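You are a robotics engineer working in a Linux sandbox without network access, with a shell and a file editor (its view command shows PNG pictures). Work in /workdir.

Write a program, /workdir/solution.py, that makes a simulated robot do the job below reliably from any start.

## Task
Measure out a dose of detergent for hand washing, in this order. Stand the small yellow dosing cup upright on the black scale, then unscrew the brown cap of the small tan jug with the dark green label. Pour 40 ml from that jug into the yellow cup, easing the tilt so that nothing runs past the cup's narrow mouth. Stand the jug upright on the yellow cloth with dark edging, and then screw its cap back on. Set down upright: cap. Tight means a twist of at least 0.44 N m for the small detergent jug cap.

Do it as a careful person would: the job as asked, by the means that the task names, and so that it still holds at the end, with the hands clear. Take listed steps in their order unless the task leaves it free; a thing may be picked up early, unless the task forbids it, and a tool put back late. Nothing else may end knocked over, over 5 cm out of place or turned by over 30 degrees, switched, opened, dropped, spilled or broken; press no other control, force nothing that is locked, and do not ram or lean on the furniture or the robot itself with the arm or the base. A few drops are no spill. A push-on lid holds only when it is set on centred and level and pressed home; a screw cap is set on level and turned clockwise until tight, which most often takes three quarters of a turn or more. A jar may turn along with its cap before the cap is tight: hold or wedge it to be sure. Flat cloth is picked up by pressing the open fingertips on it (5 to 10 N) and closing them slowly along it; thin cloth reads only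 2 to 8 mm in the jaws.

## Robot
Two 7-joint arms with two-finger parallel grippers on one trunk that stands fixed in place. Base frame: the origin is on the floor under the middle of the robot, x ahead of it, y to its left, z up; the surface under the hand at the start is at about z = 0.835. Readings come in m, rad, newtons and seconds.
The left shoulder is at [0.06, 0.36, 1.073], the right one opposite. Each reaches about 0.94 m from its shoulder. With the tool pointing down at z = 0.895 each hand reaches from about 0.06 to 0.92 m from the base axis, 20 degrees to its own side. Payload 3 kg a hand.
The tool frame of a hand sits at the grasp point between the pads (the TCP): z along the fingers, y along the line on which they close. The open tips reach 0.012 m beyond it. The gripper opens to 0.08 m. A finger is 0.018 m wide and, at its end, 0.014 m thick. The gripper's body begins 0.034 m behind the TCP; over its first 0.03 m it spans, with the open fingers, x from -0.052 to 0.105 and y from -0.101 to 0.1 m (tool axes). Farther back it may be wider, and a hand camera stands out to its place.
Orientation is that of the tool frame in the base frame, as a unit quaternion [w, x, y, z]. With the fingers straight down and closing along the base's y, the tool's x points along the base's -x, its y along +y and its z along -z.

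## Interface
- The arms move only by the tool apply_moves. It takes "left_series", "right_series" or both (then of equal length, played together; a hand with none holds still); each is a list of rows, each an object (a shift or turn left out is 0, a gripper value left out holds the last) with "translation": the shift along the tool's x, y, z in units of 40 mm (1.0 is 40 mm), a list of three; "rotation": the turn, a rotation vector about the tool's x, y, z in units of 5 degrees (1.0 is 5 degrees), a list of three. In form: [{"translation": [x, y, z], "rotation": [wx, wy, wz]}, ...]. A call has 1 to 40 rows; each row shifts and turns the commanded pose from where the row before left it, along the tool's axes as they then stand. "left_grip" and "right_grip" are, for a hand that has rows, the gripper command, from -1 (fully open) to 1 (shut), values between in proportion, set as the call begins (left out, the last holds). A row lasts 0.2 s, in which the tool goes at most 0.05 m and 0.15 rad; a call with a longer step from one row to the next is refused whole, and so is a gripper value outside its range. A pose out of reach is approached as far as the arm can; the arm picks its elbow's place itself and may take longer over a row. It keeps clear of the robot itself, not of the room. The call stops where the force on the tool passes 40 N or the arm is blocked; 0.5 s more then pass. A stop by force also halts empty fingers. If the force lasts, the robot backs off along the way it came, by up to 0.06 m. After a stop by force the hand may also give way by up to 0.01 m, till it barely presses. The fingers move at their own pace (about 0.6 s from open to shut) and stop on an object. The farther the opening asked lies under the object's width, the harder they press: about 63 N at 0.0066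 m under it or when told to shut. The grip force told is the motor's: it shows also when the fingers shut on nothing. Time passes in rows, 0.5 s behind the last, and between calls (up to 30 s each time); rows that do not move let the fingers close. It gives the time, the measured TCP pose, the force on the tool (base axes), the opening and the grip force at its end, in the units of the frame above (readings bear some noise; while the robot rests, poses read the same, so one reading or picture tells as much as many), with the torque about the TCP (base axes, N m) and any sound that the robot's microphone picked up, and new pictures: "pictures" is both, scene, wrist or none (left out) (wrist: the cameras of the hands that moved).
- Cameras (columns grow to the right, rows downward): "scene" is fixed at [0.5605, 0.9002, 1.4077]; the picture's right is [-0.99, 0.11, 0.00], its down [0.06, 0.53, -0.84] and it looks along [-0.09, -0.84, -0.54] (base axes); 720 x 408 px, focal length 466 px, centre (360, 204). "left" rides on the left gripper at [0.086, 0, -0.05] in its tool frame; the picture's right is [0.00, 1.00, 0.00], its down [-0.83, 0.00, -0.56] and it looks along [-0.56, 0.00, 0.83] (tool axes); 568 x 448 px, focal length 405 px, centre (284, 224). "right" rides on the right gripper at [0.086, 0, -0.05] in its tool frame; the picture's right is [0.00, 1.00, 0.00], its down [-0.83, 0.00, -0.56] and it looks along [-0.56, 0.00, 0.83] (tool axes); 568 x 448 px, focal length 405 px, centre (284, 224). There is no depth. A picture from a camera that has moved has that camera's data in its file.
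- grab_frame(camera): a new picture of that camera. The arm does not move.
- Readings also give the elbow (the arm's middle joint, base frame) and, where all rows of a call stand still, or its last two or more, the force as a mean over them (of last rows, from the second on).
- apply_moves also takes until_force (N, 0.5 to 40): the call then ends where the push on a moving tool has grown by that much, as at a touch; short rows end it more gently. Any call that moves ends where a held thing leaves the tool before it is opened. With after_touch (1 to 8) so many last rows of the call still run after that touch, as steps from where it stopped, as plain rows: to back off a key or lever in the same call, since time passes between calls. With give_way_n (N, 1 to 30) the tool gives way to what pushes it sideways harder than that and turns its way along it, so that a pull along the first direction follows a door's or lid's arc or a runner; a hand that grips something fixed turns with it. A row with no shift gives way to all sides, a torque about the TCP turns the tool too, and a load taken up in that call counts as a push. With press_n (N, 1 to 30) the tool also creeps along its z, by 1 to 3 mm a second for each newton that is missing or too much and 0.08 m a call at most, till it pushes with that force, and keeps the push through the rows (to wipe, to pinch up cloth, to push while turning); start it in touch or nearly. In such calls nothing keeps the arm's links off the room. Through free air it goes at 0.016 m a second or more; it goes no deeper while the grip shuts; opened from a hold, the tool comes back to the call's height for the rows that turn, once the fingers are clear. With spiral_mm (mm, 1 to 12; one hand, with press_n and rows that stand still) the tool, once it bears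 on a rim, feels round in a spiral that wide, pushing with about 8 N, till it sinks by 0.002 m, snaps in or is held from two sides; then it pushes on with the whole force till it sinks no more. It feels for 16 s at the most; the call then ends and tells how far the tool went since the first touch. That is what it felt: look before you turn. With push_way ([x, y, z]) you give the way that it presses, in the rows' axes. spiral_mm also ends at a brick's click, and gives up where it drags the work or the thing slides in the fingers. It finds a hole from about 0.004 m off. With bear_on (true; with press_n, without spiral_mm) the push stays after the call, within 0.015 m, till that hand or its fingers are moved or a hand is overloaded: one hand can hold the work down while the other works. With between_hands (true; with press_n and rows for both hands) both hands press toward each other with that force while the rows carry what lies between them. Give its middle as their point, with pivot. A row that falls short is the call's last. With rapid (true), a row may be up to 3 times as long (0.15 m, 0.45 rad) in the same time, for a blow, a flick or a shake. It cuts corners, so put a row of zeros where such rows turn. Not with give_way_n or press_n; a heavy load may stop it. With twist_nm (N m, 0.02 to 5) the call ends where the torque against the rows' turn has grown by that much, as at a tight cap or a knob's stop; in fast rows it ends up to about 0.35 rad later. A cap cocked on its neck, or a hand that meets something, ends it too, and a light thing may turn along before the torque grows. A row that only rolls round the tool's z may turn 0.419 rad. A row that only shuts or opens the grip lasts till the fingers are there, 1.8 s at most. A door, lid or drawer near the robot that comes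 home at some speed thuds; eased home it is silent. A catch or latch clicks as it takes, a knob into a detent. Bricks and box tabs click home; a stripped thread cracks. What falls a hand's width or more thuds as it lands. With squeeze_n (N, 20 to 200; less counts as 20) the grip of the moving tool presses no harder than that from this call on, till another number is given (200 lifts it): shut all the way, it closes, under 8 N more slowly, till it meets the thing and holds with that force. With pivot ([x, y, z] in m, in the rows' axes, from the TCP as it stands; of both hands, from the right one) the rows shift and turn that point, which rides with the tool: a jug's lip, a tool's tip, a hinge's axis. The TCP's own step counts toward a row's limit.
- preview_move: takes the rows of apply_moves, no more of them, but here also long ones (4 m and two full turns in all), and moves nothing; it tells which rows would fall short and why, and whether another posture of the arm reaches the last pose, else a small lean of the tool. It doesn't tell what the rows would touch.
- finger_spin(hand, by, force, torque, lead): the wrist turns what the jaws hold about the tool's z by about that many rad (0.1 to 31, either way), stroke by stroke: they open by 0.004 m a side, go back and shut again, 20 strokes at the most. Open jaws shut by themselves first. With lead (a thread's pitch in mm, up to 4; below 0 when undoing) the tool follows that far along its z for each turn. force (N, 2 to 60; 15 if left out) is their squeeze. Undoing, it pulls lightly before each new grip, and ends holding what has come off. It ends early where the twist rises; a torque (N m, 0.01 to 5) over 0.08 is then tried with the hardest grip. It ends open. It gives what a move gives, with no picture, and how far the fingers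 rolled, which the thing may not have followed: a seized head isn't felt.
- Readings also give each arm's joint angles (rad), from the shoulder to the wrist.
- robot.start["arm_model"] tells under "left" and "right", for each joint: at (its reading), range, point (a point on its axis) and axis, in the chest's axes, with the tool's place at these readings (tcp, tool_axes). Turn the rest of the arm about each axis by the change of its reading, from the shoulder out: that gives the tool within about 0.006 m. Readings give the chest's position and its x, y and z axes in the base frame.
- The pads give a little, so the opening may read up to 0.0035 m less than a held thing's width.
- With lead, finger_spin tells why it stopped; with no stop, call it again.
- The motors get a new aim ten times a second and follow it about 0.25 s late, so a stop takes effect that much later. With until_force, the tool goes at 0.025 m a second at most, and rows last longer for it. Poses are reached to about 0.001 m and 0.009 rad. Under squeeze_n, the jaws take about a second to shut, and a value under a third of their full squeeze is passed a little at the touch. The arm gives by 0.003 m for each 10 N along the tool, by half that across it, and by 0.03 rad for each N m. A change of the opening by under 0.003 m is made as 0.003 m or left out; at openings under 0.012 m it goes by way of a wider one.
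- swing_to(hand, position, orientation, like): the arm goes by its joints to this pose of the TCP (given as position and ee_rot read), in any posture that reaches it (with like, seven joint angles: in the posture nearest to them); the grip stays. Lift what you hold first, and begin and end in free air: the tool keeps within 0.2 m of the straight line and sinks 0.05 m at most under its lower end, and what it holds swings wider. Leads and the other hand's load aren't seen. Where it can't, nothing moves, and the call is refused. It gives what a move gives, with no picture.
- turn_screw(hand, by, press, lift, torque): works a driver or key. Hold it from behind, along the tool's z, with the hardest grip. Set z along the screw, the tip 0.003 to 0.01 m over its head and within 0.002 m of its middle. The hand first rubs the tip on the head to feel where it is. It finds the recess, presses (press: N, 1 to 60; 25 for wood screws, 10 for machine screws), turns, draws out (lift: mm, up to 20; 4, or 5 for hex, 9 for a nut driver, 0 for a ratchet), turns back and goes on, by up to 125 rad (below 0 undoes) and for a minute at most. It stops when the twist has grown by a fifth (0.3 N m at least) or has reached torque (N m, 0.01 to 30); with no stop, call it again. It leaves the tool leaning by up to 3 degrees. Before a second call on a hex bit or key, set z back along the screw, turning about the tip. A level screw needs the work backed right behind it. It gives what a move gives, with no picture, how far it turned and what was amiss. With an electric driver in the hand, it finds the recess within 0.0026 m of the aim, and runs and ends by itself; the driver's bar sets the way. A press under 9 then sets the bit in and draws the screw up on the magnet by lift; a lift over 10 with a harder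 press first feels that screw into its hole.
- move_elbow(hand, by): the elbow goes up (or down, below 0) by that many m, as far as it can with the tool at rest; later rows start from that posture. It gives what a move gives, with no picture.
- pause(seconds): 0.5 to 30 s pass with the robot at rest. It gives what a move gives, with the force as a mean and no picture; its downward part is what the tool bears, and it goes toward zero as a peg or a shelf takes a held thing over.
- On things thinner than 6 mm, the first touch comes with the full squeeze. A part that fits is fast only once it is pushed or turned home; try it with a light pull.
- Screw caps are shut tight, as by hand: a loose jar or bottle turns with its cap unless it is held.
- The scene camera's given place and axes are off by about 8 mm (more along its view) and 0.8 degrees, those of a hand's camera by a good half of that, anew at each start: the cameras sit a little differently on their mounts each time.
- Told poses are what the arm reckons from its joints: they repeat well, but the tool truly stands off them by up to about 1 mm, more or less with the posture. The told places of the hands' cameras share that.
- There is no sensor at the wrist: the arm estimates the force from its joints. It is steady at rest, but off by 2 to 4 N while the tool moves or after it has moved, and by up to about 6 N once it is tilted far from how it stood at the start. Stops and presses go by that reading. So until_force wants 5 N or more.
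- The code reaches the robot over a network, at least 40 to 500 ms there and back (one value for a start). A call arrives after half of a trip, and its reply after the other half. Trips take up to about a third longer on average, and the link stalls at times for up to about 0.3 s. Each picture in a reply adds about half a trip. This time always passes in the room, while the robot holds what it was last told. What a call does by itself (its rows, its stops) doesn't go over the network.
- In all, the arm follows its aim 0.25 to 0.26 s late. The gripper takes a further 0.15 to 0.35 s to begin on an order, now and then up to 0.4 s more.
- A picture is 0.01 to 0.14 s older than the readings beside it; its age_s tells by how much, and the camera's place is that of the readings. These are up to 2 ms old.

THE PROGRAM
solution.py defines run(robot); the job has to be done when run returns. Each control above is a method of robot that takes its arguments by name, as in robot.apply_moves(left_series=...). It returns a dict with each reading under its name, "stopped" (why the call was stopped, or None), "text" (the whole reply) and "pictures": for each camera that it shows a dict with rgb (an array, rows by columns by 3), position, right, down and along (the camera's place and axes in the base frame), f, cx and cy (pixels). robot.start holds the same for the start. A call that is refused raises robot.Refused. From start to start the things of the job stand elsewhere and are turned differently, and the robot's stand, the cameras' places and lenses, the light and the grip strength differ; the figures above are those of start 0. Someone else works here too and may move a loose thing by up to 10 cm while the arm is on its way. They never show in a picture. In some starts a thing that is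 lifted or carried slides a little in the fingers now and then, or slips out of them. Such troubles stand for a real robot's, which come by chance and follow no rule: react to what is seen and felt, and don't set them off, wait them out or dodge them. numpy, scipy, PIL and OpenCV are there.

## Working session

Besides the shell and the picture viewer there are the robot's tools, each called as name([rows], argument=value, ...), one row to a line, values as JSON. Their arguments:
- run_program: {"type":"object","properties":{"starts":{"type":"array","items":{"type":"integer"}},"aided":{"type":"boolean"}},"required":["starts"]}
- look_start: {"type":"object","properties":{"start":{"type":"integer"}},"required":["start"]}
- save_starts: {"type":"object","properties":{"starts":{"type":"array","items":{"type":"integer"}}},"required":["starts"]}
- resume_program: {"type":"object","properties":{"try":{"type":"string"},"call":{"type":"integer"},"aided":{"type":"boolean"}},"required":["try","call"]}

Start 0 reads:
t: 0.0
left_position: [0.4998, 0.4728, 1.1635]
left_ee_rot: [0.0, 0.001, 1.0, 0.0]
left_contact_force: [0.0, 0.0, 0.0]
left_torque: [0.0, 0.0, 0.0]
left_finger_gap: 0.0801
left_gripper_force: 0.1
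left_joint angles: [-0.192, -0.333, -0.052, 2.187, -0.017, 1.288, -0.237]
left_elbow: [0.0339, 0.3592, 1.399]
right_position: [0.6095, -0.0522, 1.204]
right_ee_rot: [0.0, -0.001, 1.0, 0.0]
right_contact_force: [0.0, 0.0, 0.0]
right_torque: [0.0, 0.0, 0.0]
right_finger_gap: 0.0801
right_gripper_force: 0.0
right_joint angles: [1.162, 0.304, -0.791, 1.424, 0.215, 1.501, 0.379]
right_elbow: [0.173, -0.2459, 1.3571]
chest position: [-0.0001, -0.0001, 1.0729]
chest axes: [[1.0, -0.0002, 0.0], [0.0002, 1.0, 0.0], [0.0, 0.0, 1.0]]
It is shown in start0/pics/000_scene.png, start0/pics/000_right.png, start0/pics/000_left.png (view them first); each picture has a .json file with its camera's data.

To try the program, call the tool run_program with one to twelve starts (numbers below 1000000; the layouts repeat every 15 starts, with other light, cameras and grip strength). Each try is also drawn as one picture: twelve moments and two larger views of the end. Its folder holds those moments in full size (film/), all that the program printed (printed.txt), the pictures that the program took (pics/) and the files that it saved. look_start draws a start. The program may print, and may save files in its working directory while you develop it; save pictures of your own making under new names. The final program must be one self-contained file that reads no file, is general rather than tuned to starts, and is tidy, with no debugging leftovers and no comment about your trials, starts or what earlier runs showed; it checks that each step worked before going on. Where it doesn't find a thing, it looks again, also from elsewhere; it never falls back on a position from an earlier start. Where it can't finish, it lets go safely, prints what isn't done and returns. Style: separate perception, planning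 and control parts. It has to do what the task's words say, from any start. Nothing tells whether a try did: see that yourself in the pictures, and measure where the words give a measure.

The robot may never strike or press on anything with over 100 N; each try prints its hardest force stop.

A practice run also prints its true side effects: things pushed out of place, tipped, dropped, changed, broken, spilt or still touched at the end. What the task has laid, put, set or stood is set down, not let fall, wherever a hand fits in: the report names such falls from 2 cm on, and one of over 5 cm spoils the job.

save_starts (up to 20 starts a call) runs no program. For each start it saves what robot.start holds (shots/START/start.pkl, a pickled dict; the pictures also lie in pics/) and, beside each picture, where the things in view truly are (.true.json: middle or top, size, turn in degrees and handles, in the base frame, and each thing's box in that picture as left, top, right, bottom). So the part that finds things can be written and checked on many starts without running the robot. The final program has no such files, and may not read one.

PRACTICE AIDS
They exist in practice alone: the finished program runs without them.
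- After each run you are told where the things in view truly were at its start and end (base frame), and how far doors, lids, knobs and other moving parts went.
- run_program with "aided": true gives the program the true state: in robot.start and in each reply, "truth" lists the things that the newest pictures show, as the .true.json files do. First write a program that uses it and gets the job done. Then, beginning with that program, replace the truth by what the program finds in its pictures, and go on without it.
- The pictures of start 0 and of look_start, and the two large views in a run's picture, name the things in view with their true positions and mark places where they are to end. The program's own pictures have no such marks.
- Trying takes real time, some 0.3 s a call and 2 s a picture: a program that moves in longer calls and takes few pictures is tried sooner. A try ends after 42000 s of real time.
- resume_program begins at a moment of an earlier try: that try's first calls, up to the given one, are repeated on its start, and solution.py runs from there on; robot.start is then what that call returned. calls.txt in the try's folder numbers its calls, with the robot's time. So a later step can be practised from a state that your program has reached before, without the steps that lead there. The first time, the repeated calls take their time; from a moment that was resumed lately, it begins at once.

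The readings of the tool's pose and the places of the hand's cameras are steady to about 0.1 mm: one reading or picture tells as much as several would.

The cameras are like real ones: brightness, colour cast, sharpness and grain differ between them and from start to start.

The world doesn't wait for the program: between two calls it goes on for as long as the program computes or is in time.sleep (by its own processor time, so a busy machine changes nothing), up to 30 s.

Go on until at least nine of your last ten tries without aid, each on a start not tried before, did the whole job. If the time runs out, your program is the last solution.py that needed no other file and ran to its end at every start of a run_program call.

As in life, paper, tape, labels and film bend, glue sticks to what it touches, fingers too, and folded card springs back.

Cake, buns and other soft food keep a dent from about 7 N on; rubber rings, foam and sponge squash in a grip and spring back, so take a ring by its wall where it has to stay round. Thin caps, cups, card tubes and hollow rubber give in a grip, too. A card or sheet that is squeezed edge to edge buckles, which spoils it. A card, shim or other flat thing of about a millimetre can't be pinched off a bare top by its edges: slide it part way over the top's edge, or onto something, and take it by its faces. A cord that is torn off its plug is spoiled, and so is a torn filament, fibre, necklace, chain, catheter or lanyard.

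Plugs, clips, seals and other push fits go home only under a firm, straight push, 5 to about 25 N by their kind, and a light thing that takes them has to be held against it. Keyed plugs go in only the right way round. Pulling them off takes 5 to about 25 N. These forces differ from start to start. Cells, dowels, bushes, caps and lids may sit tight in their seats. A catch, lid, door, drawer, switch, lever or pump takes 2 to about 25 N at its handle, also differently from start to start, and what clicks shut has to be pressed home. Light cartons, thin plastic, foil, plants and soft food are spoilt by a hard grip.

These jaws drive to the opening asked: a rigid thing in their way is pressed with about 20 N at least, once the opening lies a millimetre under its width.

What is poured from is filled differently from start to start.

```bash
cd /workdir; ls -laR . | head -50; cat start0/pics/*.json; nproc; free -g; python3 -c "import numpy, scipy, cv2, PIL; print(numpy.__version__, scipy.__version__, cv2.__version__, PIL.__version__)"; python3 --version
```

```text
.:
total 16
drwxr-xr-x  4 agent agent 4096 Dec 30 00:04 .
drwxr-xr-x 22 root  root  4096 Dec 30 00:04 ..
drwxr-xr-x  2 agent agent 4096 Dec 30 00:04 pics
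drwxr-xr-x  3 agent agent 4096 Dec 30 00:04 start0

./pics:
total 8
drwxr-xr-x 2 agent agent 4096 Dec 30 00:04 .
drwxr-xr-x 4 agent agent 4096 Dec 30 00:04 ..

./start0:
total 12
drwxr-xr-x 3 agent agent 4096 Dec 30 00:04 .
drwxr-xr-x 4 agent agent 4096 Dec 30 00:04 ..
drwxr-xr-x 2 agent agent 4096 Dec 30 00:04 pics

./start0/pics:
total 1036
drwxr-xr-x 2 agent agent   4096 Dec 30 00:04 .
drwxr-xr-x 3 agent agent   4096 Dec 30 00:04 ..
-rw-r--r-- 1 agent agent    195 Jan  1  1970 000_left.json
-rw-r--r-- 1 agent agent 296768 Jan  1  1970 000_left.png
-rw-r--r-- 1 agent agent    195 Jan  1  1970 000_right.json
-rw-r--r-- 1 agent agent 290854 Jan  1  1970 000_right.png
-rw-r--r-- 1 agent agent    196 Jan  1  1970 000_scene.json
-rw-r--r-- 1 agent agent 443493 Jan  1  1970 000_scene.png
{"position": [0.4146, 0.4734, 1.2144], "right": [0.0008, 1.0, 0.0011], "down": [0.8269, -0.0014, 0.5624], "along": [0.5624, 0.0005, -0.8269], "f": 405.4, "cx": 284.0, "cy": 224.0, "age_s": 0.127}{"position": [0.5237, -0.0525, 1.2547], "right": [-0.0014, 1.0, 0.0017], "down": [0.8266, 0.0001, 0.5628], "along": [0.5628, 0.0021, -0.8266], "f": 405.4, "cx": 284.0, "cy": 224.0, "age_s": 0.13}{"position": [0.5605, 0.9002, 1.4077], "right": [-0.9937, 0.1121, 0.0], "down": [0.06, 0.5322, -0.8445], "along": [-0.0946, -0.8392, -0.5356], "f": 465.5, "cx": 360.0, "cy": 204.0, "age_s": 0.113}2
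               total        used        free      shared  buff/cache   available
Mem:               3           0           3           0           0           3
Swap:              0           0           0
2.3.5 1.16.1 4.12.0 12.3.0
Python 3.13.15
```

View /workdir/start0/pics/000_scene.png

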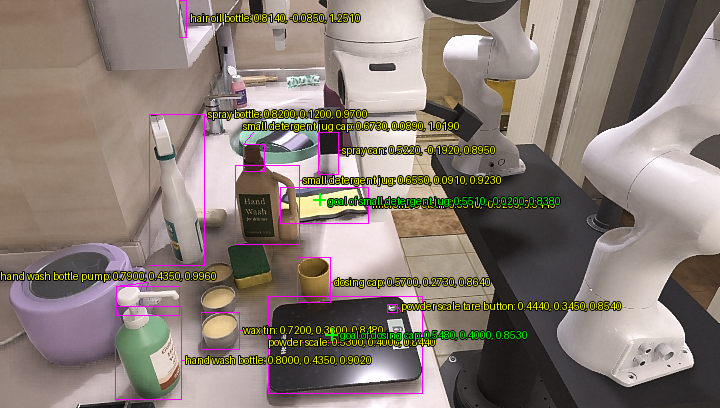

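View /workdir/start0/pics/000_right.png

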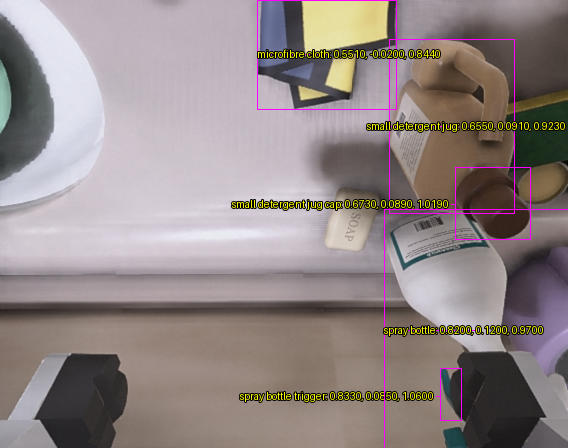

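View /workdir/start0/pics/000_left.png

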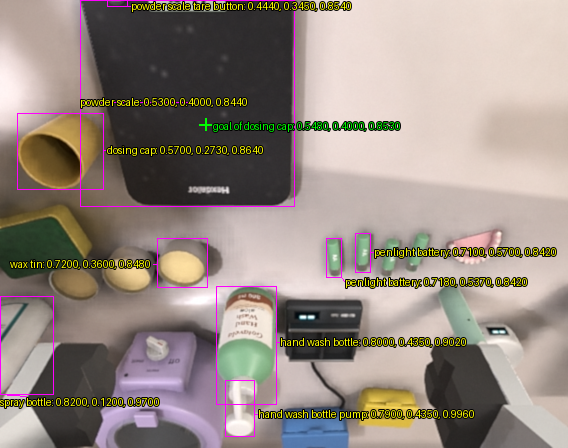

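save_starts(starts=[0,1,2,3,4,5,6,7,8,9,10,11,12,13,14,15,16,17,18,19])

```text
shots/0: start.pkl, pics/000_scene.true.json, pics/000_right.true.json, pics/000_left.true.json
shots/1: start.pkl, pics/000_scene.true.json, pics/000_right.true.json, pics/000_left.true.json
shots/2: start.pkl, pics/000_scene.true.json, pics/000_right.true.json, pics/000_left.true.json
shots/3: start.pkl, pics/000_scene.true.json, pics/000_right.true.json, pics/000_left.true.json
shots/4: start.pkl, pics/000_scene.true.json, pics/000_right.true.json, pics/000_left.true.json
shots/5: start.pkl, pics/000_scene.true.json, pics/000_right.true.json, pics/000_left.true.json
shots/6: start.pkl, pics/000_scene.true.json, pics/000_right.true.json, pics/000_left.true.json
shots/7: start.pkl, pics/000_scene.true.json, pics/000_right.true.json, pics/000_left.true.json
shots/8: start.pkl, pics/000_scene.true.json, pics/000_right.true.json, pics/000_left.true.json
shots/9: start.pkl, pics/000_scene.true.json, pics/000_right.true.json, pics/000_left.true.json
shots/10: start.pkl, pics/000_scene.true.json, pics/000_right.true.json, pics/000_left.true.json
shots/11: start.pkl, pics/000_scene.true.json, pics/000_right.true.json, pics/000_left.true.json
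shots/12: start.pkl, pics/000_scene.true.json, pics/000_right.true.json, pics/000_left.true.json
shots/13: start.pkl, pics/000_scene.true.json, pics/000_right.true.json, pics/000_left.true.json
shots/14: start.pkl, pics/000_scene.true.json, pics/000_right.true.json, pics/000_left.true.json
shots/15: start.pkl, pics/000_scene.true.json, pics/000_right.true.json, pics/000_left.true.json
shots/16: start.pkl, pics/000_scene.true.json, pics/000_right.true.json, pics/000_left.true.json
shots/17: start.pkl, pics/000_scene.true.json, pics/000_right.true.json, pics/000_left.true.json
shots/18: start.pkl, pics/000_scene.true.json, pics/000_right.true.json, pics/000_left.true.json
shots/19: start.pkl, pics/000_scene.true.json, pics/000_right.true.json, pics/000_left.true.json
```

```bash
cd /workdir; ls shots/0 shots/0/pics; cat shots/0/pics/000_scene.true.json; echo; python3 -c "
import pickle, numpy as np
s=pickle.load(open('shots/0/start.pkl','rb'))
for k,v in s.items():
    if k=='pictures':
        for c,p in v.items(): print(c,{a:(b if a!='rgb' else b.shape) for a,b in p.items()})
    else: print(k,':',v)
"
```

```text
shots/0:
pics
start.pkl

shots/0/pics:
000_left.json
000_left.png
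000_left.true.json
000_right.json
000_right.png
000_right.true.json
000_scene.json
000_scene.png
000_scene.true.json
{"time_s": 0.0, "things": [{"name": "dosing cap", "centre": [0.57, 0.273, 0.864], "size": [0.056, 0.053, 0.057], "yaw": -93.0, "tilt": 0, "foot_top_z": [0.835, 0.892], "box": [297, 257, 330, 302]}, {"name": "powder scale pan", "top": [0.548, 0.4, 0.853], "size": [0.146, 0.14], "yaw": -90.0}, {"name": "small detergent jug", "centre": [0.655, 0.091, 0.923], "size": [0.117, 0.062, 0.176], "yaw": 173.0, "tilt": 0, "foot_top_z": [0.835, 1.011], "handles": [[0.606, 0.097, 0.924]], "box": [235, 165, 299, 244]}, {"name": "microfibre cloth", "centre": [0.551, -0.02, 0.844], "corners": [[0.665, -0.044, 0.841], [0.605, 0.051, 0.839], [0.441, 0.03, 0.838], [0.458, -0.064, 0.842]], "top_z": 0.856, "own_corners": [[0.499, -0.071, 0.838], [0.665, -0.044, 0.841], [0.605, 0.051, 0.839], [0.441, 0.03, 0.838]], "lies_open": 0.45, "box": [280, 187, 368, 223]}, {"name": "hair oil bottle", "centre": [0.814, -0.085, 1.251], "size": [0.046, 0.034, 0.112], "yaw": -93.0, "tilt": 0, "foot_top_z": [1.195, 1.307], "box": [179, 0, 186, 37]}, {"name": "small detergent jug cap", "centre": [0.673, 0.089, 1.019], "size": [0.038, 0.036, 0.042], "yaw": 173.0, "tilt": 0, "foot_top_z": [0.998, 1.04], "box": [243, 144, 264, 171]}, {"name": "spray bottle trigger", "centre": [0.833, 0.085, 1.06], "handles": [[0.835, 0.079, 1.055]], "moves": "turns", "axis": [0.94, 0.34, 0.0], "pivot": [0.831, 0.089, 1.083], "now": -0.0, "shut_open": [0.0, 20.0]}, {"name": "powder scale", "centre": [0.53, 0.4, 0.844], "size": [0.17, 0.22, 0.018], "yaw": -90.0, "tilt": 0, "foot_top_z": [0.835, 0.853], "box": [268, 296, 422, 393]}, {"name": "hand wash bottle pump", "centre": [0.79, 0.435, 0.996], "handles": [[0.8, 0.435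, 1.005]], "moves": "slides", "axis": [0.0, 0.0, -1.0], "now": -0.0, "shut_open": [0.0, 0.013], "box": [116, 286, 179, 315]}, {"name": "powder scale tare button", "centre": [0.444, 0.345, 0.854], "handles": [[0.444, 0.345, 0.856]], "moves": "slides", "axis": [0.0, 0.0, -1.0], "now": -0.0, "shut_open": [0.0, 0.002], "box": [387, 304, 397, 312]}, {"name": "spray can", "centre": [0.522, -0.192, 0.895], "size": [0.049, 0.049, 0.119], "yaw": 70.0, "tilt": 0, "foot_top_z": [0.835, 0.954], "box": [318, 132, 338, 174]}, {"name": "spray bottle", "centre": [0.82, 0.12, 0.97], "size": [0.111, 0.058, 0.27], "yaw": 110.0, "tilt": 0, "foot_top_z": [0.835, 1.105], "box": [149, 114, 204, 265]}, {"name": "penlight battery", "centre": [0.718, 0.537, 0.842], "size": [0.049, 0.014, 0.014], "yaw": 9.0, "tilt": 9, "foot_top_z": [0.834, 0.85]}, {"name": "penlight battery", "centre": [0.71, 0.57, 0.842], "size": [0.049, 0.014, 0.014], "yaw": 4.0, "tilt": 9, "foot_top_z": [0.834, 0.85]}, {"name": "wax tin", "centre": [0.72, 0.36, 0.848], "size": [0.056, 0.056, 0.026], "yaw": -90.0, "tilt": 0, "foot_top_z": [0.835, 0.861], "box": [201, 312, 239, 349]}, {"name": "hand wash bottle", "centre": [0.8, 0.435, 0.902], "size": [0.066, 0.066, 0.134], "yaw": -90.0, "tilt": 0, "foot_top_z": [0.835, 0.969], "box": [115, 306, 181, 399]}]}
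stopped : None
text : t: 0.0
left_position: [0.4998, 0.4728, 1.1635]
left_ee_rot: [0.0, 0.001, 1.0, 0.0]
left_contact_force: [0.0, 0.0, 0.0]
left_torque: [0.0, 0.0, 0.0]
left_finger_gap: 0.0801
left_gripper_force: 0.1
left_joint angles: [-0.192, -0.333, -0.052, 2.187, -0.017, 1.288, -0.237]
left_elbow: [0.0339, 0.3592, 1.399]
right_position: [0.6095, -0.0522, 1.204]
right_ee_rot: [0.0, -0.001, 1.0, 0.0]
right_contact_force: [0.0, 0.0, 0.0]
right_torque: [0.0, 0.0, 0.0]
right_finger_gap: 0.0801
right_gripper_force: 0.0
right_joint angles: [1.162, 0.304, -0.791, 1.424, 0.215, 1.501, 0.379]
right_elbow: [0.173, -0.2459, 1.3571]
chest position: [-0.0001, -0.0001, 1.0729]
chest axes: [[1.0, -0.0002, 0.0], [0.0002, 1.0, 0.0], [0.0, 0.0, 1.0]]
t : 0.0
left_position : [0.4998, 0.4728, 1.1635]
left_ee_rot : [0.0, 0.001, 1.0, 0.0]
left_contact_force : [0.0, 0.0, 0.0]
left_torque : [0.0, 0.0, 0.0]
left_finger_gap : 0.0801
left_gripper_force : 0.1
left_joint angles : [-0.192, -0.333, -0.052, 2.187, -0.017, 1.288, -0.237]
left_elbow : [0.0339, 0.3592, 1.399]
right_position : [0.6095, -0.0522, 1.204]
right_ee_rot : [0.0, -0.001, 1.0, 0.0]
right_contact_force : [0.0, 0.0, 0.0]
right_torque : [0.0, 0.0, 0.0]
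right_finger_gap : 0.0801
right_gripper_force : 0.0
right_joint angles : [1.162, 0.304, -0.791, 1.424, 0.215, 1.501, 0.379]
right_elbow : [0.173, -0.2459, 1.3571]
chest position : [-0.0001, -0.0001, 1.0729]
chest axes : [[1.0, -0.0002, 0.0], [0.0002, 1.0, 0.0], [0.0, 0.0, 1.0]]
scene {'position': array([0.5605, 0.9002, 1.4077]), 'right': array([-0.9937,  0.1121,  0.    ]), 'down': array([ 0.06  ,  0.5322, -0.8445]), 'along': array([-0.0946, -0.8392, -0.5356]), 'f': 465.5, 'cx': 360.0, 'cy': 204.0, 'age_s': 0.113, 'rgb': (408, 720, 3)}
right {'position': array([ 0.5237, -0.0525,  1.2547]), 'right': array([-0.0014,  1.    ,  0.0017]), 'down': array([8.266e-01, 1.000e-04, 5.628e-01]), 'along': array([ 0.5628,  0.0021, -0.8266]), 'f': 405.4, 'cx': 284.0, 'cy': 224.0, 'age_s': 0.13, 'rgb': (448, 568, 3)}
left {'position': array([0.4146, 0.4734, 1.2144]), 'right': array([8.0e-04, 1.0e+00, 1.1e-03]), 'down': array([ 0.8269, -0.0014,  0.5624]), 'along': array([ 5.624e-01,  5.000e-04, -8.269e-01]), 'f': 405.4, 'cx': 284.0, 'cy': 224.0, 'age_s': 0.127, 'rgb': (448, 568, 3)}
arm_model : {'left': {'at': [-0.19216, -0.33423, -0.05236, 2.18725, -0.01763, 1.28875, -0.23754], 'range': [[-2.86234, 2.86234], [-1.72788, 1.72788], [-2.86234, 2.86234], [0.10472, 3.03687], [-2.86234, 2.86234], [-0.57596, 3.12414], [-3.64774, 2.07694]], 'point': [[0.06, 0.36, 0.0], [0.06, 0.36, 0.0], [-0.0417, 0.3402, 0.2985], [0.0338, 0.3593, 0.3255], [0.4143, 0.4526, 0.2977], [0.4143, 0.4526, 0.2977], [0.4998, 0.4732, 0.1906]], 'axis': [[0.0, 0.0, -1.0], [-0.191, 0.9816, 0.0], [0.322, 0.0626, -0.9447], [-0.2392, 0.9708, -0.0172], [-0.9336, -0.2251, 0.2789], [-0.2345, 0.9721, -0.0003], [0.0005, 0.0004, 1.0]], 'slides': [False, False, False, False, False, False, False], 'tcp': [0.4998, 0.4731, 0.0906], 'tool_axes':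 [[-1.0, 0.0008, 0.0005], [0.0008, 1.0, -0.0004], [-0.0005, -0.0004, -1.0]]}, 'right': {'at': [1.16326, 0.30421, -0.79098, 1.42436, 0.21502, 1.50116, 0.37943], 'range': [[-2.86234, 2.86234], [-1.72788, 1.72788], [-2.86234, 2.86234], [0.10472, 3.03687], [-2.86234, 2.86234], [-0.57596, 3.12414], [-3.64774, 2.07694]], 'point': [[0.06, -0.36, 0.0], [0.06, -0.36, 0.0], [0.0975, -0.2731, 0.3015], [0.1733, -0.2455, 0.2841], [0.5276, -0.0848, 0.338], [0.5276, -0.0848, 0.338], [0.6094, -0.0521, 0.231]], 'axis': [[0.0, 0.0, 1.0], [-0.9181, 0.3964, 0.0], [0.1187, 0.2751, 0.9541], [-0.3767, 0.9015, -0.213], [0.9262, 0.3706, -0.0692], [-0.3715, 0.9284, -0.0002], [0.0004, 0.0, -1.0]], 'slides': [False, False, False, False, False, False, False], 'tcp': [0.6094, -0.0521, 0.131], 'tool_axes': [[-1.0, -0.0012, -0.0004], [-0.0012, 1.0, 0.0], [0.0004, 0.0, -1.0]]}}
```

```bash
cd /workdir; mkdir -p dev view; cat > dev/mont.py <<'E'
import sys
from PIL import Image, ImageDraw
def mont(files,out,cols=2,scale=1.0,labels=None):
    ims=[Image.open(f).convert('RGB') if isinstance(f,str) else f for f in files]
    ims=[i.resize((int(i.width*scale),int(i.height*scale)),Image.LANCZOS) for i in ims]
    w=max(i.width for i in ims);h=max(i.height for i in ims)
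    rows=(len(ims)+cols-1)//cols
    M=Image.new('RGB',(w*cols,h*rows))
    for k,i in enumerate(ims):
        M.paste(i,((k%cols)*w,(k//cols)*h))
        ImageDraw.Draw(M).text(((k%cols)*w+3,(k//cols)*h+3),str(labels[k]) if labels else (files[k][-30:] if isinstance(files[k],str) else str(k)),fill=(255,0,0))
    M.save(out)
if __name__=='__main__':
    mont(sys.argv[4:],sys.argv[1],int(sys.argv[2]),float(sys.argv[3]))
E
python3 dev/mont.py view/a.png 2 1 shots/{0,1,2,3,4,5}/pics/000_scene.png;python3 dev/mont.py view/b.png 2 1 shots/{6,7,8,9,10,11}/pics/000_scene.png;python3 dev/mont.py view/c.png 2 1 shots/{12,13,14,15,16,17}/pics/000_scene.png
```

```text
(no output)
```

View /workdir/view/a.png

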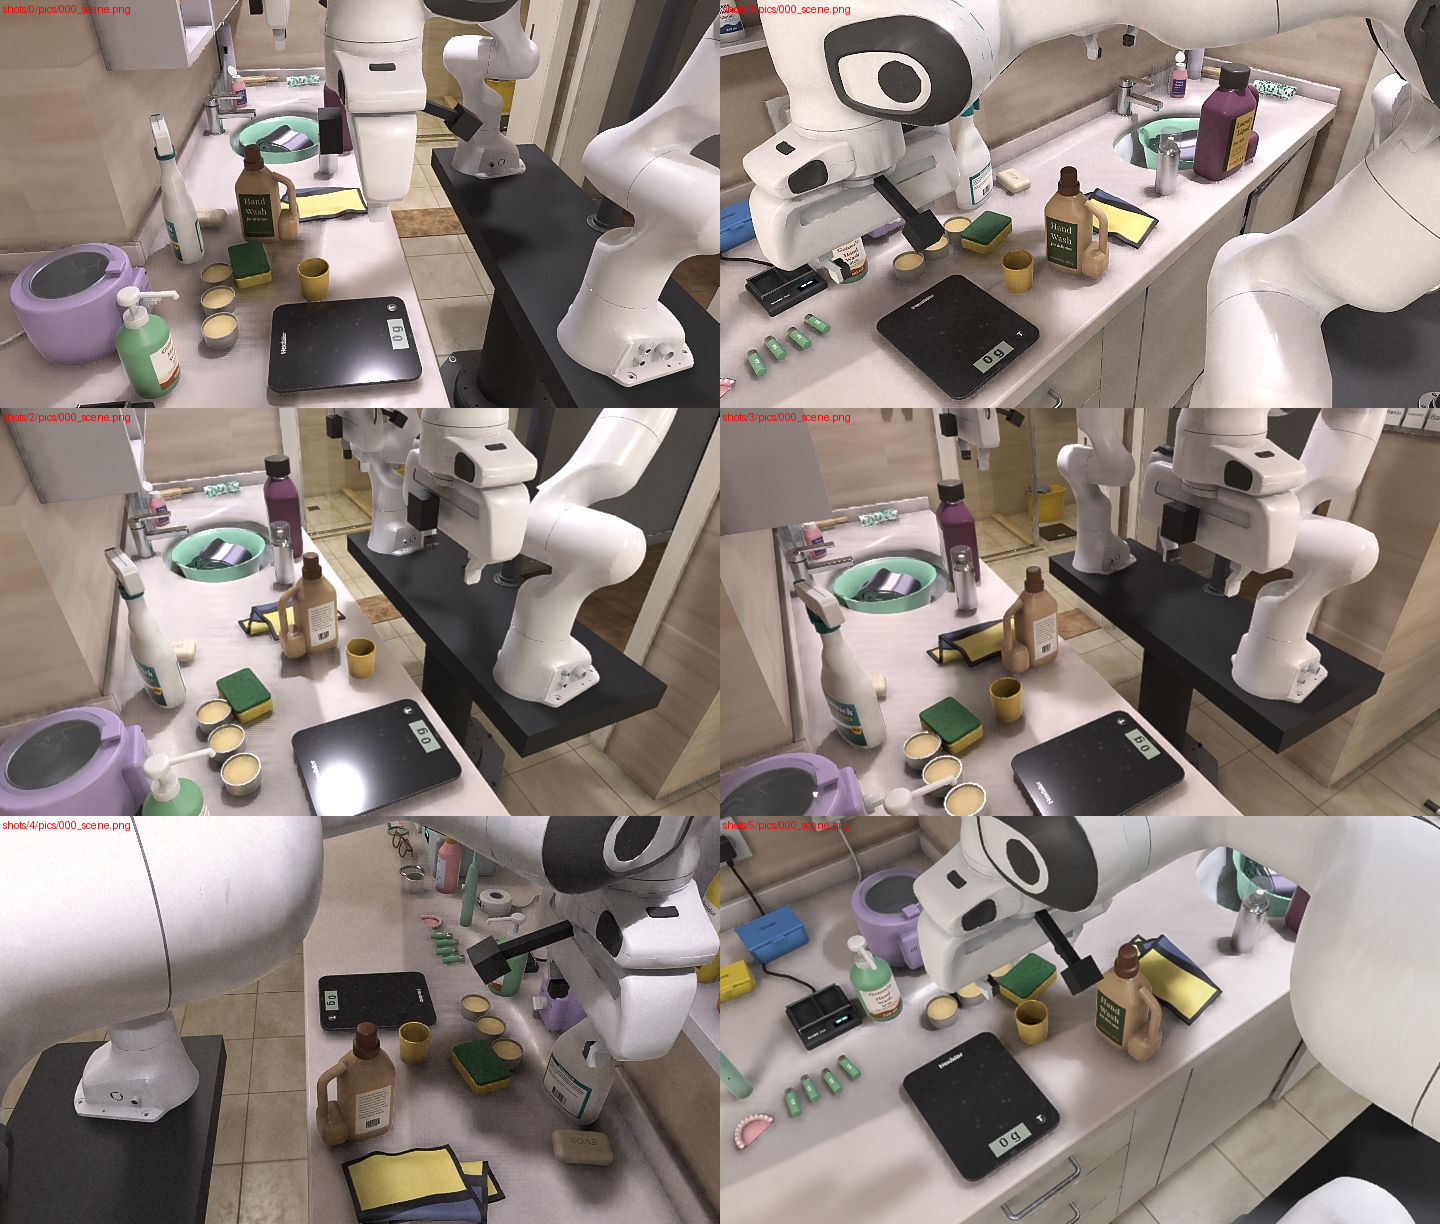

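View /workdir/view/b.png

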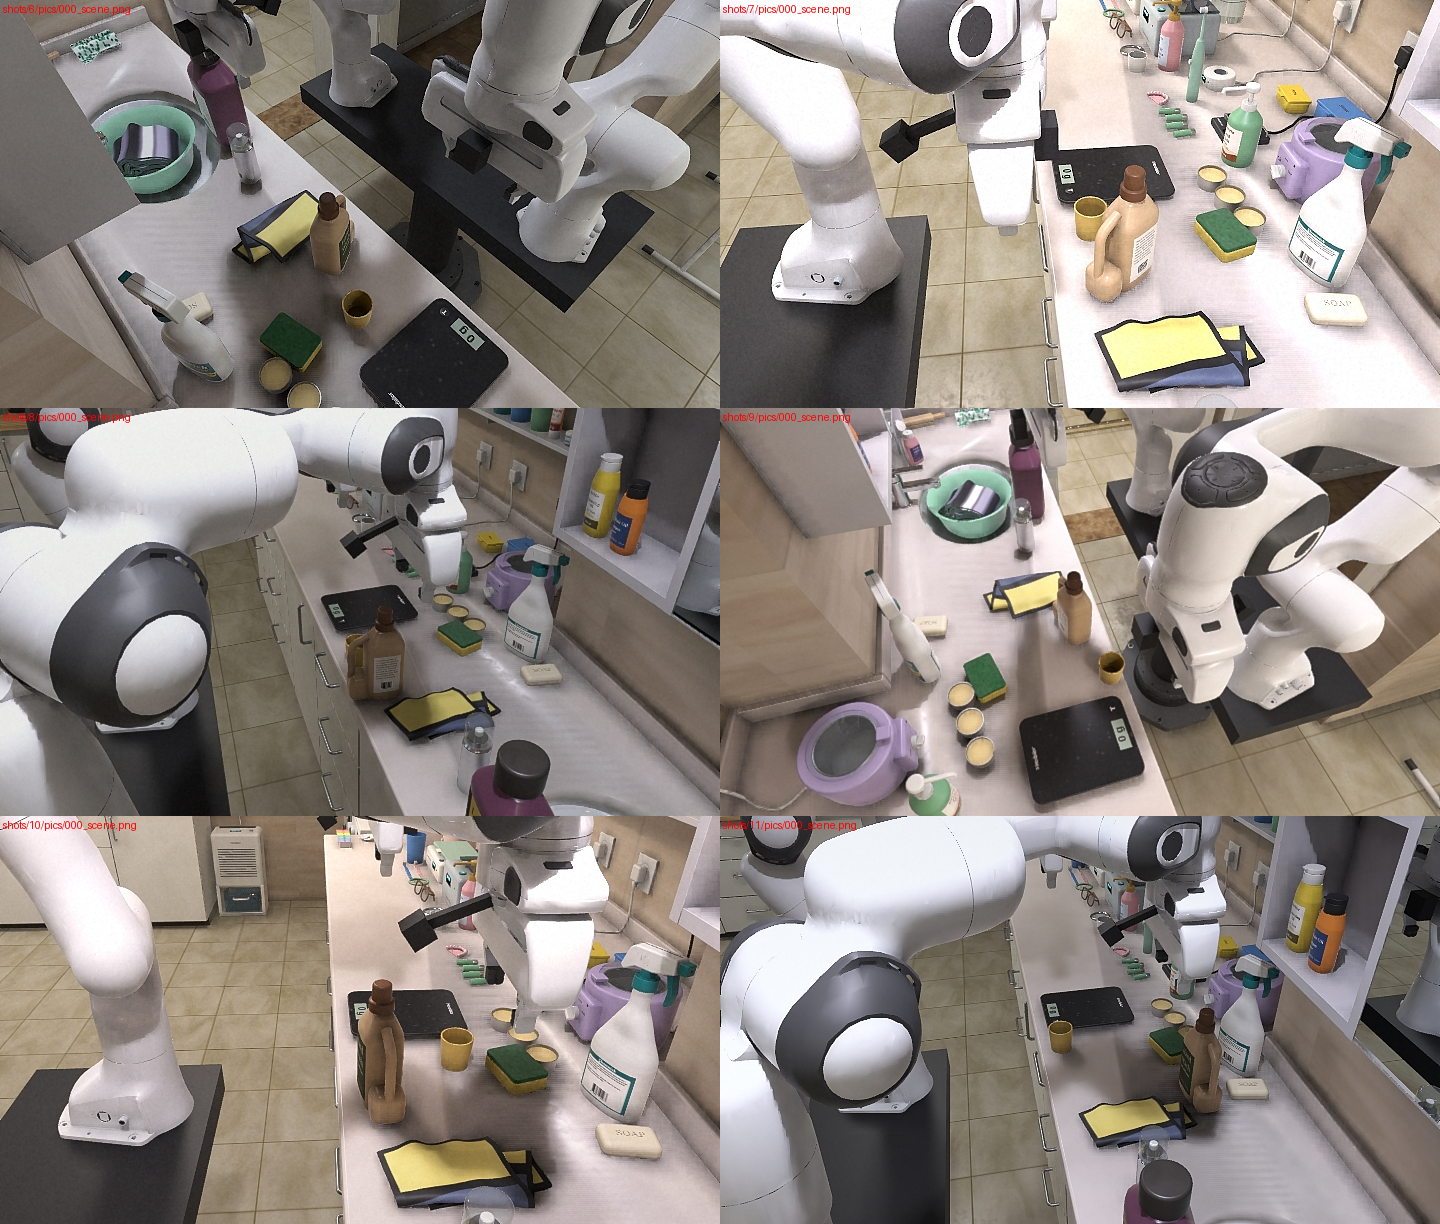

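View /workdir/view/c.png

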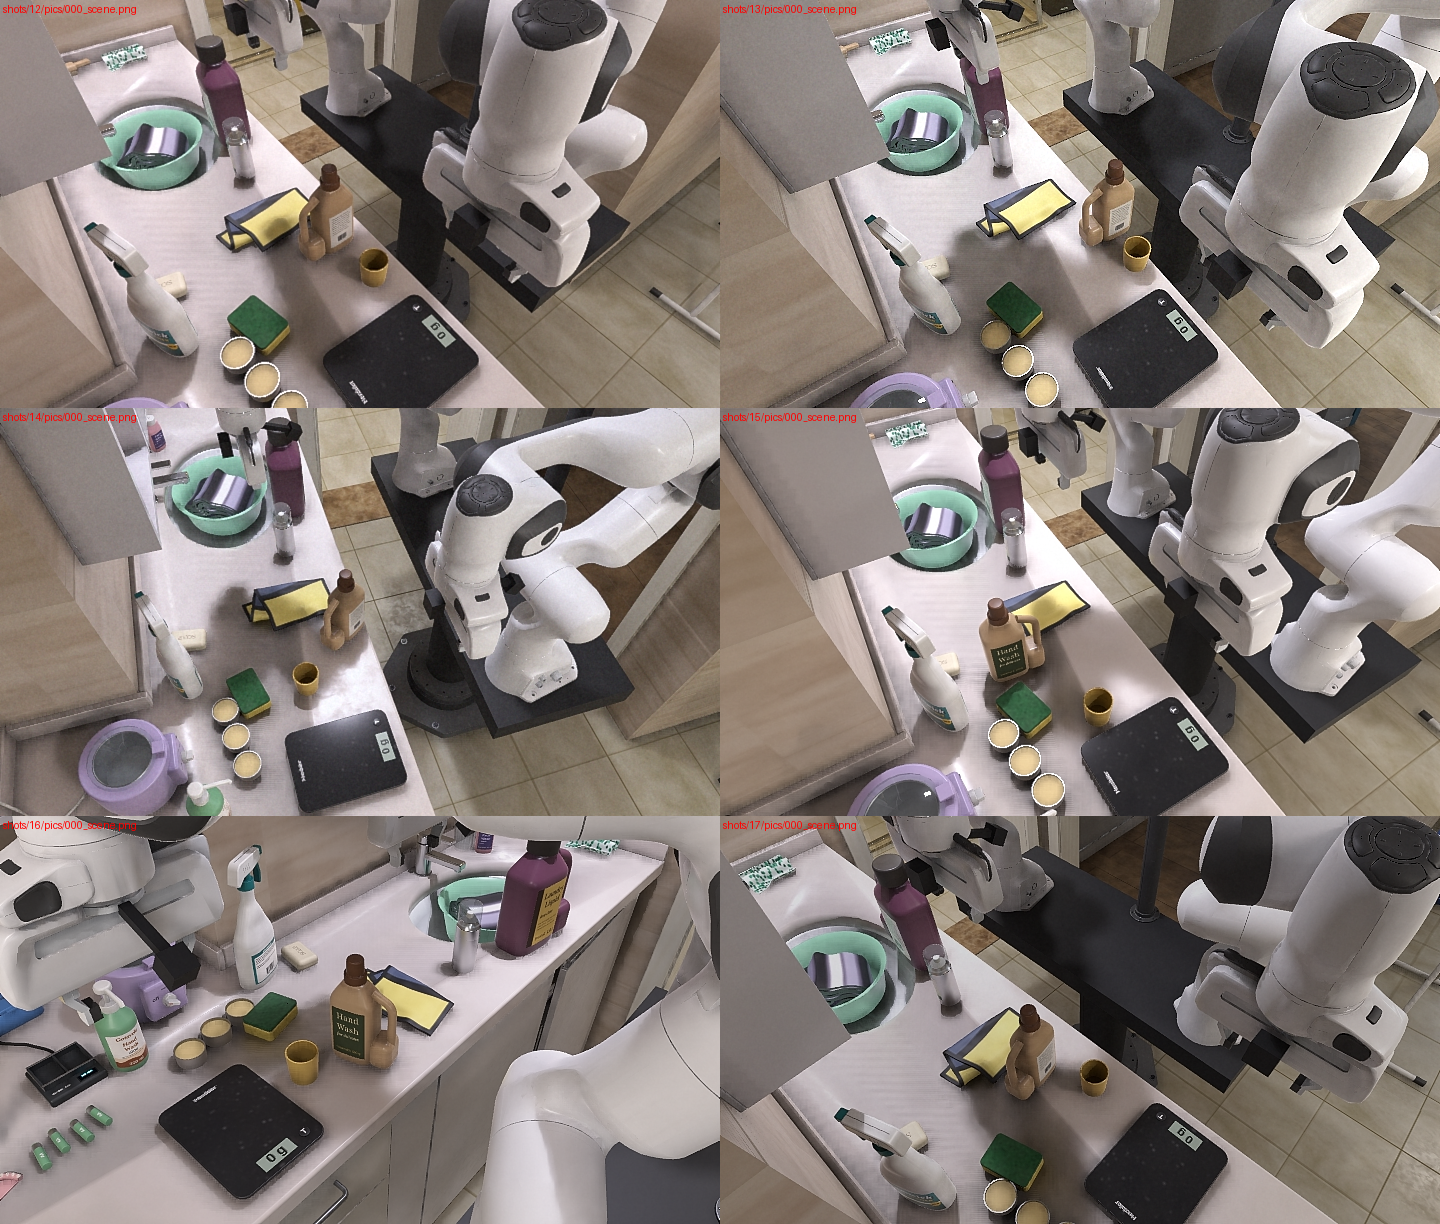

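```bash
cd /workdir; cat > dev/tab.py <<'E'
import json,glob,pickle,numpy as np,sys
def truth(s):
    T={}
    for c in ['scene','left','right']:
        for t in json.load(open(f'shots/{s}/pics/000_{c}.true.json'))['things']:
            T.setdefault(t['name'],t)
    return T
if __name__=='__main__':
  for s in range(20):
    T=truth(s); st=pickle.load(open(f'shots/{s}/start.pkl','rb'))
    def g(n):
        t=T.get(n)
        if not t: return '-'
        return f"{t.get('centre',t.get('top'))} {t.get('yaw')}"
    print(s,'cup',g('dosing cap'),'jug',g('small detergent jug'),'cap',g('small detergent jug cap'),'scale',g('powder scale'),'cloth',g('microfibre cloth'))
  for s in range(20):
    T=truth(s); st=pickle.load(open(f'shots/{s}/start.pkl','rb'))
    p=st['pictures']['scene']
    print(s,st['left_position'],st['left_ee_rot'],st['right_position'],st['right_ee_rot'],p['position'],p['f'],st['pictures']['left']['f'],st['pictures']['right']['f'],st['chest position'])
  names={}
  for s in range(20):
    for n,t in truth(s).items(): names.setdefault(n,[]).append((s,t))
  for n,l in names.items(): print(n,len(l),l[0][0],{k:v for k,v in l[0][1].items() if k in('centre','size','yaw','foot_top_z','top')})
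E
python3 dev/tab.py
```

```text
0 cup [0.57, 0.273, 0.864] -93.0 jug [0.655, 0.091, 0.923] 173.0 cap [0.673, 0.089, 1.019] 173.0 scale [0.53, 0.4, 0.844] -90.0 cloth [0.551, -0.02, 0.844] None
1 cup [0.494, 0.303, 0.864] 105.0 jug [0.448, 0.195, 0.923] -164.0 cap [0.466, 0.2, 1.019] -164.0 scale [0.48, 0.45, 0.844] -90.0 cloth [0.501, 0.03, 0.844] None
2 cup [0.422, 0.302, 0.864] -6.0 jug [0.492, 0.195, 0.923] 9.0 cap [0.474, 0.192, 1.019] 9.0 scale [0.48, 0.5, 0.844] -90.0 cloth [0.501, 0.08, 0.844] None
3 cup [0.641, 0.257, 0.864] -129.0 jug [0.54, 0.142, 0.923] 10.0 cap [0.522, 0.139, 1.019] 9.0 scale [0.58, 0.45, 0.844] -90.0 cloth [0.601, 0.03, 0.844] None
4 cup [0.532, 0.301, 0.864] -29.0 jug [0.414, 0.148, 0.923] -164.0 cap [0.432, 0.153, 1.019] -164.0 scale [0.48, 0.45, 0.844] -90.0 cloth [0.501, 0.03, 0.844] None
5 cup [0.595, 0.305, 0.864] 22.0 jug [0.487, 0.184, 0.923] -172.0 cap [0.505, 0.186, 1.019] -172.0 scale [0.53, 0.45, 0.844] -90.0 cloth [0.551, 0.03, 0.844] None
6 cup [0.565, 0.238, 0.864] 83.0 jug [0.504, 0.101, 0.923] -150.0 cap [0.52, 0.11, 1.019] -150.0 scale [0.53, 0.4, 0.844] -90.0 cloth [0.551, -0.02, 0.844] None
7 cup [0.467, 0.3, 0.864] -63.0 jug [0.494, 0.182, 0.923] -141.0 cap [0.508, 0.193, 1.019] -141.0 scale [0.53, 0.45, 0.844] -90.0 cloth [0.551, 0.03, 0.844] None
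8 cup [0.49, 0.255, 0.864] -149.0 jug [0.492, 0.144, 0.923] 175.0 cap [0.51, 0.142, 1.019] 175.0 scale [0.58, 0.45, 0.844] -90.0 cloth [0.601, 0.03, 0.844] None
9 cup [0.421, 0.31, 0.864] -49.0 jug [0.471, 0.158, 0.923] -78.0 cap [0.467, 0.176, 1.019] -78.0 scale [0.53, 0.45, 0.844] -90.0 cloth [0.551, 0.03, 0.844] None
10 cup [0.596, 0.342, 0.864] -125.0 jug [0.457, 0.241, 0.923] -83.0 cap [0.455, 0.259, 1.019] -83.0 scale [0.53, 0.5, 0.844] -90.0 cloth [0.551, 0.08, 0.844] None
11 cup [0.443, 0.314, 0.864] -175.0 jug [0.7, 0.085, 0.923] -88.0 cap [0.699, 0.103, 1.019] -88.0 scale [0.53, 0.45, 0.844] -90.0 cloth [0.551, 0.03, 0.844] None
12 cup [0.458, 0.284, 0.864] -159.0 jug [0.486, 0.161, 0.923] 3.0 cap [0.468, 0.16, 1.019] 3.0 scale [0.53, 0.45, 0.844] -90.0 cloth [0.551, 0.03, 0.844] None
13 cup [0.424, 0.235, 0.864] 109.0 jug [0.432, 0.132, 0.923] -2.0 cap [0.414, 0.133, 1.019] -2.0 scale [0.53, 0.4, 0.844] -90.0 cloth [0.551, -0.02, 0.844] None
14 cup [0.563, 0.311, 0.864] 173.0 jug [0.452, 0.198, 0.923] 36.0 cap [0.437, 0.187, 1.019] 36.0 scale [0.53, 0.5, 0.844] -90.0 cloth [0.551, 0.08, 0.844] None
15 cup [0.57, 0.273, 0.864] -93.0 jug [0.655, 0.091, 0.923] 173.0 cap [0.673, 0.089, 1.019] 173.0 scale [0.53, 0.4, 0.844] -90.0 cloth [0.551, -0.02, 0.844] None
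16 cup [0.494, 0.303, 0.864] 105.0 jug [0.449, 0.195, 0.923] -164.0 cap [0.466, 0.2, 1.019] -164.0 scale [0.48, 0.45, 0.844] -90.0 cloth [0.501, 0.03, 0.844] None
17 cup [0.422, 0.302, 0.864] -6.0 jug [0.492, 0.195, 0.923] 9.0 cap [0.474, 0.192, 1.019] 9.0 scale [0.48, 0.5, 0.844] -90.0 cloth [0.501, 0.08, 0.844] None
18 cup [0.641, 0.257, 0.864] -129.0 jug [0.54, 0.142, 0.923] 10.0 cap [0.522, 0.139, 1.019] 9.0 scale [0.58, 0.45, 0.844] -90.0 cloth [0.601, 0.03, 0.844] None
19 cup [0.532, 0.301, 0.864] -28.0 jug [0.414, 0.148, 0.923] -164.0 cap [0.432, 0.153, 1.019] -164.0 scale [0.48, 0.45, 0.844] -90.0 cloth [0.501, 0.03, 0.844] None
0 [0.4998, 0.4728, 1.1635] [0.0, 0.001, 1.0, 0.0] [0.6095, -0.0522, 1.204] [0.0, -0.001, 1.0, 0.0] [0.5605 0.9002 1.4077] 465.5 405.4 405.4 [-0.0001, -0.0001, 1.0729]
1 [0.4037, 0.5698, 1.1279] [0.0, 0.0, 1.0, 0.0] [0.4791, 0.0761, 1.2187] [0.0, 0.0, 1.0, 0.0] [-0.0331  0.7675  1.4705] 517.0 405.4 405.4 [-0.0001, 0.0001, 1.0729]
2 [0.3743, 0.4841, 1.1562] [0.0, 0.0, 1.0, 0.0] [0.3316, 0.0528, 1.1608] [0.0, 0.0, 1.0, 0.0] [0.6568 0.9004 1.4107] 447.8 405.4 405.4 [-0.0, 0.0, 1.0729]
3 [0.4728, 0.4927, 1.1732] [0.0, 0.001, 1.0, 0.0] [0.5473, -0.0536, 1.2047] [0.0, 0.001, 1.0, 0.0] [0.8533 0.8261 1.3935] 457.7 405.4 405.4 [-0.0001, -0.0001, 1.073]
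4 [0.4745, 0.4969, 1.226] [0.0, 0.001, 1.0, 0.0] [0.6037, -0.0347, 1.2079] [0.0, 0.001, 1.0, 0.001] [ 0.3676 -0.4182  1.5406] 560.5 405.4 405.4 [0.0001, 0.0, 1.0731]
5 [0.4475, 0.3879, 1.191] [0.0, 0.0, 1.0, 0.0] [0.4846, -0.0238, 1.2144] [-0.001, 0.0, 1.0, 0.0] [0.0903 0.5966 1.6312] 560.5 405.4 405.4 [0.0, -0.0, 1.0731]
6 [0.4232, 0.3204, 1.2116] [0.0, 0.0, 1.0, 0.0] [0.5539, -0.0816, 1.2184] [0.0, 0.0, 1.0, 0.0] [0.8063 0.5127 1.6474] 449.8 405.4 405.4 [-0.0001, 0.0, 1.073]
7 [0.4057, 0.4976, 1.1354] [0.0, -0.001, 1.0, 0.0] [0.3334, 0.0392, 1.1373] [0.0, 0.0, 1.0, 0.0] [ 0.3442 -0.4052  1.4858] 560.5 405.4 405.4 [0.0002, 0.0001, 1.0731]
8 [0.4897, 0.4081, 1.1784] [0.0, 0.001, 1.0, 0.0] [0.4831, -0.0449, 1.2133] [0.0, 0.0, 1.0, 0.0] [ 0.1893 -0.7053  1.6191] 560.5 405.4 405.4 [0.0, 0.0, 1.0731]
9 [0.4049, 0.4491, 1.1591] [0.0, 0.001, 1.0, 0.0] [0.4839, 0.0428, 1.2288] [0.0, 0.001, 1.0, 0.0] [0.6003 0.7012 1.6459] 401.9 405.4 405.4 [-0.0001, -0.0002, 1.0729]
10 [0.4758, 0.4882, 1.1511] [0.0, 0.0, 1.0, 0.001] [0.5492, 0.0231, 1.1485] [0.0, 0.0, 1.0, 0.0] [ 0.371  -0.4269  1.3958] 560.5 405.4 405.4 [0.0001, 0.0002, 1.073]
11 [0.4436, 0.4262, 1.2162] [-0.001, 0.002, 1.0, 0.0] [0.5568, -0.0577, 1.236] [0.0, 0.0, 1.0, 0.0] [ 0.3019 -0.7382  1.6341] 560.5 405.4 405.4 [0.0, -0.0, 1.073]
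12 [0.4545, 0.4861, 1.1376] [0.001, 0.0, 1.0, 0.0] [0.485, 0.0111, 1.2063] [0.0, 0.0, 1.0, 0.0] [0.7876 0.6667 1.5669] 438.1 405.4 405.4 [-0.0001, 0.0001, 1.073]
13 [0.4957, 0.4797, 1.1676] [-0.001, 0.001, 1.0, 0.0] [0.5853, -0.0732, 1.2074] [0.0, 0.001, 1.0, 0.0] [0.7859 0.5856 1.6076] 428.5 405.4 405.4 [-0.0001, 0.0001, 1.0729]
14 [0.3218, 0.442, 1.1788] [0.0, 0.0, 1.0, 0.0] [0.5744, -0.0156, 1.1896] [0.0, 0.0, 1.0, 0.0] [0.6251 0.9043 1.962 ] 560.5 405.4 405.4 [0.0, -0.0001, 1.0731]
15 [0.4723, 0.3537, 1.1561] [0.0, 0.001, 1.0, 0.0] [0.4827, -0.0531, 1.1658] [-0.001, 0.001, 1.0, 0.0] [0.8107 0.6237 1.6358] 457.1 405.4 405.4 [-0.0, 0.0001, 1.0728]
16 [0.4088, 0.5609, 1.2244] [0.0, 0.0, 1.0, 0.0] [0.4837, 0.0357, 1.1591] [0.0, 0.0, 1.0, 0.0] [-0.0222  0.7192  1.5457] 560.5 405.4 405.4 [-0.0, -0.0, 1.0727]
17 [0.4102, 0.5477, 1.1881] [0.0, 0.0, 1.0, 0.0] [0.4815, 0.0614, 1.2051] [0.0, 0.001, 1.0, 0.0] [0.7663 0.5752 1.6483] 456.0 405.4 405.4 [-0.0, -0.0001, 1.0731]
18 [0.4845, 0.3707, 1.2014] [0.0, 0.0, 1.0, 0.0] [0.6023, -0.0323, 1.1925] [0.0, 0.0, 1.0, 0.0] [0.909  0.7126 1.4845] 468.4 405.4 405.4 [-0.0001, 0.0, 1.0729]
19 [0.427, 0.4393, 1.1891] [0.002, 0.0, 1.0, 0.0] [0.4846, 0.0135, 1.1441] [0.0, -0.001, 1.0, 0.0] [ 0.2993 -0.451   1.4221] 560.5 405.4 405.4 [0.0001, -0.0001, 1.073]
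dosing cap 20 0 {'centre': [0.57, 0.273, 0.864], 'size': [0.056, 0.053, 0.057], 'yaw': -93.0, 'foot_top_z': [0.835, 0.892]}
powder scale pan 20 0 {'top': [0.548, 0.4, 0.853], 'size': [0.146, 0.14], 'yaw': -90.0}
small detergent jug 20 0 {'centre': [0.655, 0.091, 0.923], 'size': [0.117, 0.062, 0.176], 'yaw': 173.0, 'foot_top_z': [0.835, 1.011]}
microfibre cloth 20 0 {'centre': [0.551, -0.02, 0.844]}
hair oil bottle 5 0 {'centre': [0.814, -0.085, 1.251], 'size': [0.046, 0.034, 0.112], 'yaw': -93.0, 'foot_top_z': [1.195, 1.307]}
small detergent jug cap 20 0 {'centre': [0.673, 0.089, 1.019], 'size': [0.038, 0.036, 0.042], 'yaw': 173.0, 'foot_top_z': [0.998, 1.04]}
spray bottle trigger 13 0 {'centre': [0.833, 0.085, 1.06]}
powder scale 20 0 {'centre': [0.53, 0.4, 0.844], 'size': [0.17, 0.22, 0.018], 'yaw': -90.0, 'foot_top_z': [0.835, 0.853]}
hand wash bottle pump 16 0 {'centre': [0.79, 0.435, 0.996]}
powder scale tare button 20 0 {'centre': [0.444, 0.345, 0.854]}
spray can 19 0 {'centre': [0.522, -0.192, 0.895], 'size': [0.049, 0.049, 0.119], 'yaw': 70.0, 'foot_top_z': [0.835, 0.954]}
spray bottle 10 0 {'centre': [0.82, 0.12, 0.97], 'size': [0.111, 0.058, 0.27], 'yaw': 110.0, 'foot_top_z': [0.835, 1.105]}
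penlight battery 6 0 {'centre': [0.718, 0.537, 0.842], 'size': [0.049, 0.014, 0.014], 'yaw': 9.0, 'foot_top_z': [0.834, 0.85]}
wax tin 13 0 {'centre': [0.72, 0.36, 0.848], 'size': [0.056, 0.056, 0.026], 'yaw': -90.0, 'foot_top_z': [0.835, 0.861]}
hand wash bottle 4 0 {'centre': [0.8, 0.435, 0.902], 'size': [0.066, 0.066, 0.134], 'yaw': -90.0, 'foot_top_z': [0.835, 0.969]}
spray can cap 18 1 {'centre': [0.472, -0.142, 0.968], 'size': [0.049, 0.047, 0.042], 'yaw': 70.0, 'foot_top_z': [0.947, 0.989]}
face mist nozzle 18 1 {'centre': [0.472, -0.142, 0.964]}
electric toothbrush power button 2 1 {'centre': [0.713, 0.74, 0.935]}
detergent jug cap 12 2 {'centre': [0.427, -0.262, 1.076], 'size': [0.064, 0.064, 0.04], 'yaw': -97.0, 'foot_top_z': [1.056, 1.096]}
sponge 5 2 {'centre': [0.64, 0.3, 0.851]}
big detergent jug 2 3 {'centre': [0.523, -0.341, 0.952], 'size': [0.19, 0.088, 0.234], 'yaw': -97.0, 'foot_top_z': [0.835, 1.069]}
cleansing oil bottle 3 4 {'centre': [0.765, 0.038, 1.261], 'size': [0.05, 0.036, 0.132], 'yaw': -95.0, 'foot_top_z': [1.195, 1.327]}
electric toothbrush head 1 4 {'centre': [0.722, 0.74, 1.053]}
soap bar 6 4 {'centre': [0.75, 0.075, 0.848], 'size': [0.082, 0.052, 0.026], 'yaw': -10.0, 'foot_top_z': [0.835, 0.861]}
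mirror cabinet hair oil bottle lid 2 8 {'centre': [0.863, -0.035, 1.311]}
mirror cabinet cleansing oil bottle lid 2 8 {'centre': [0.864, 0.038, 1.331]}
```

```bash
cd /workdir; python3 dev/mont.py view/a.png 3 0.9 shots/{1,2,3,4,5,6}/pics/000_{left,right}.png
```

```text
(no output)
```

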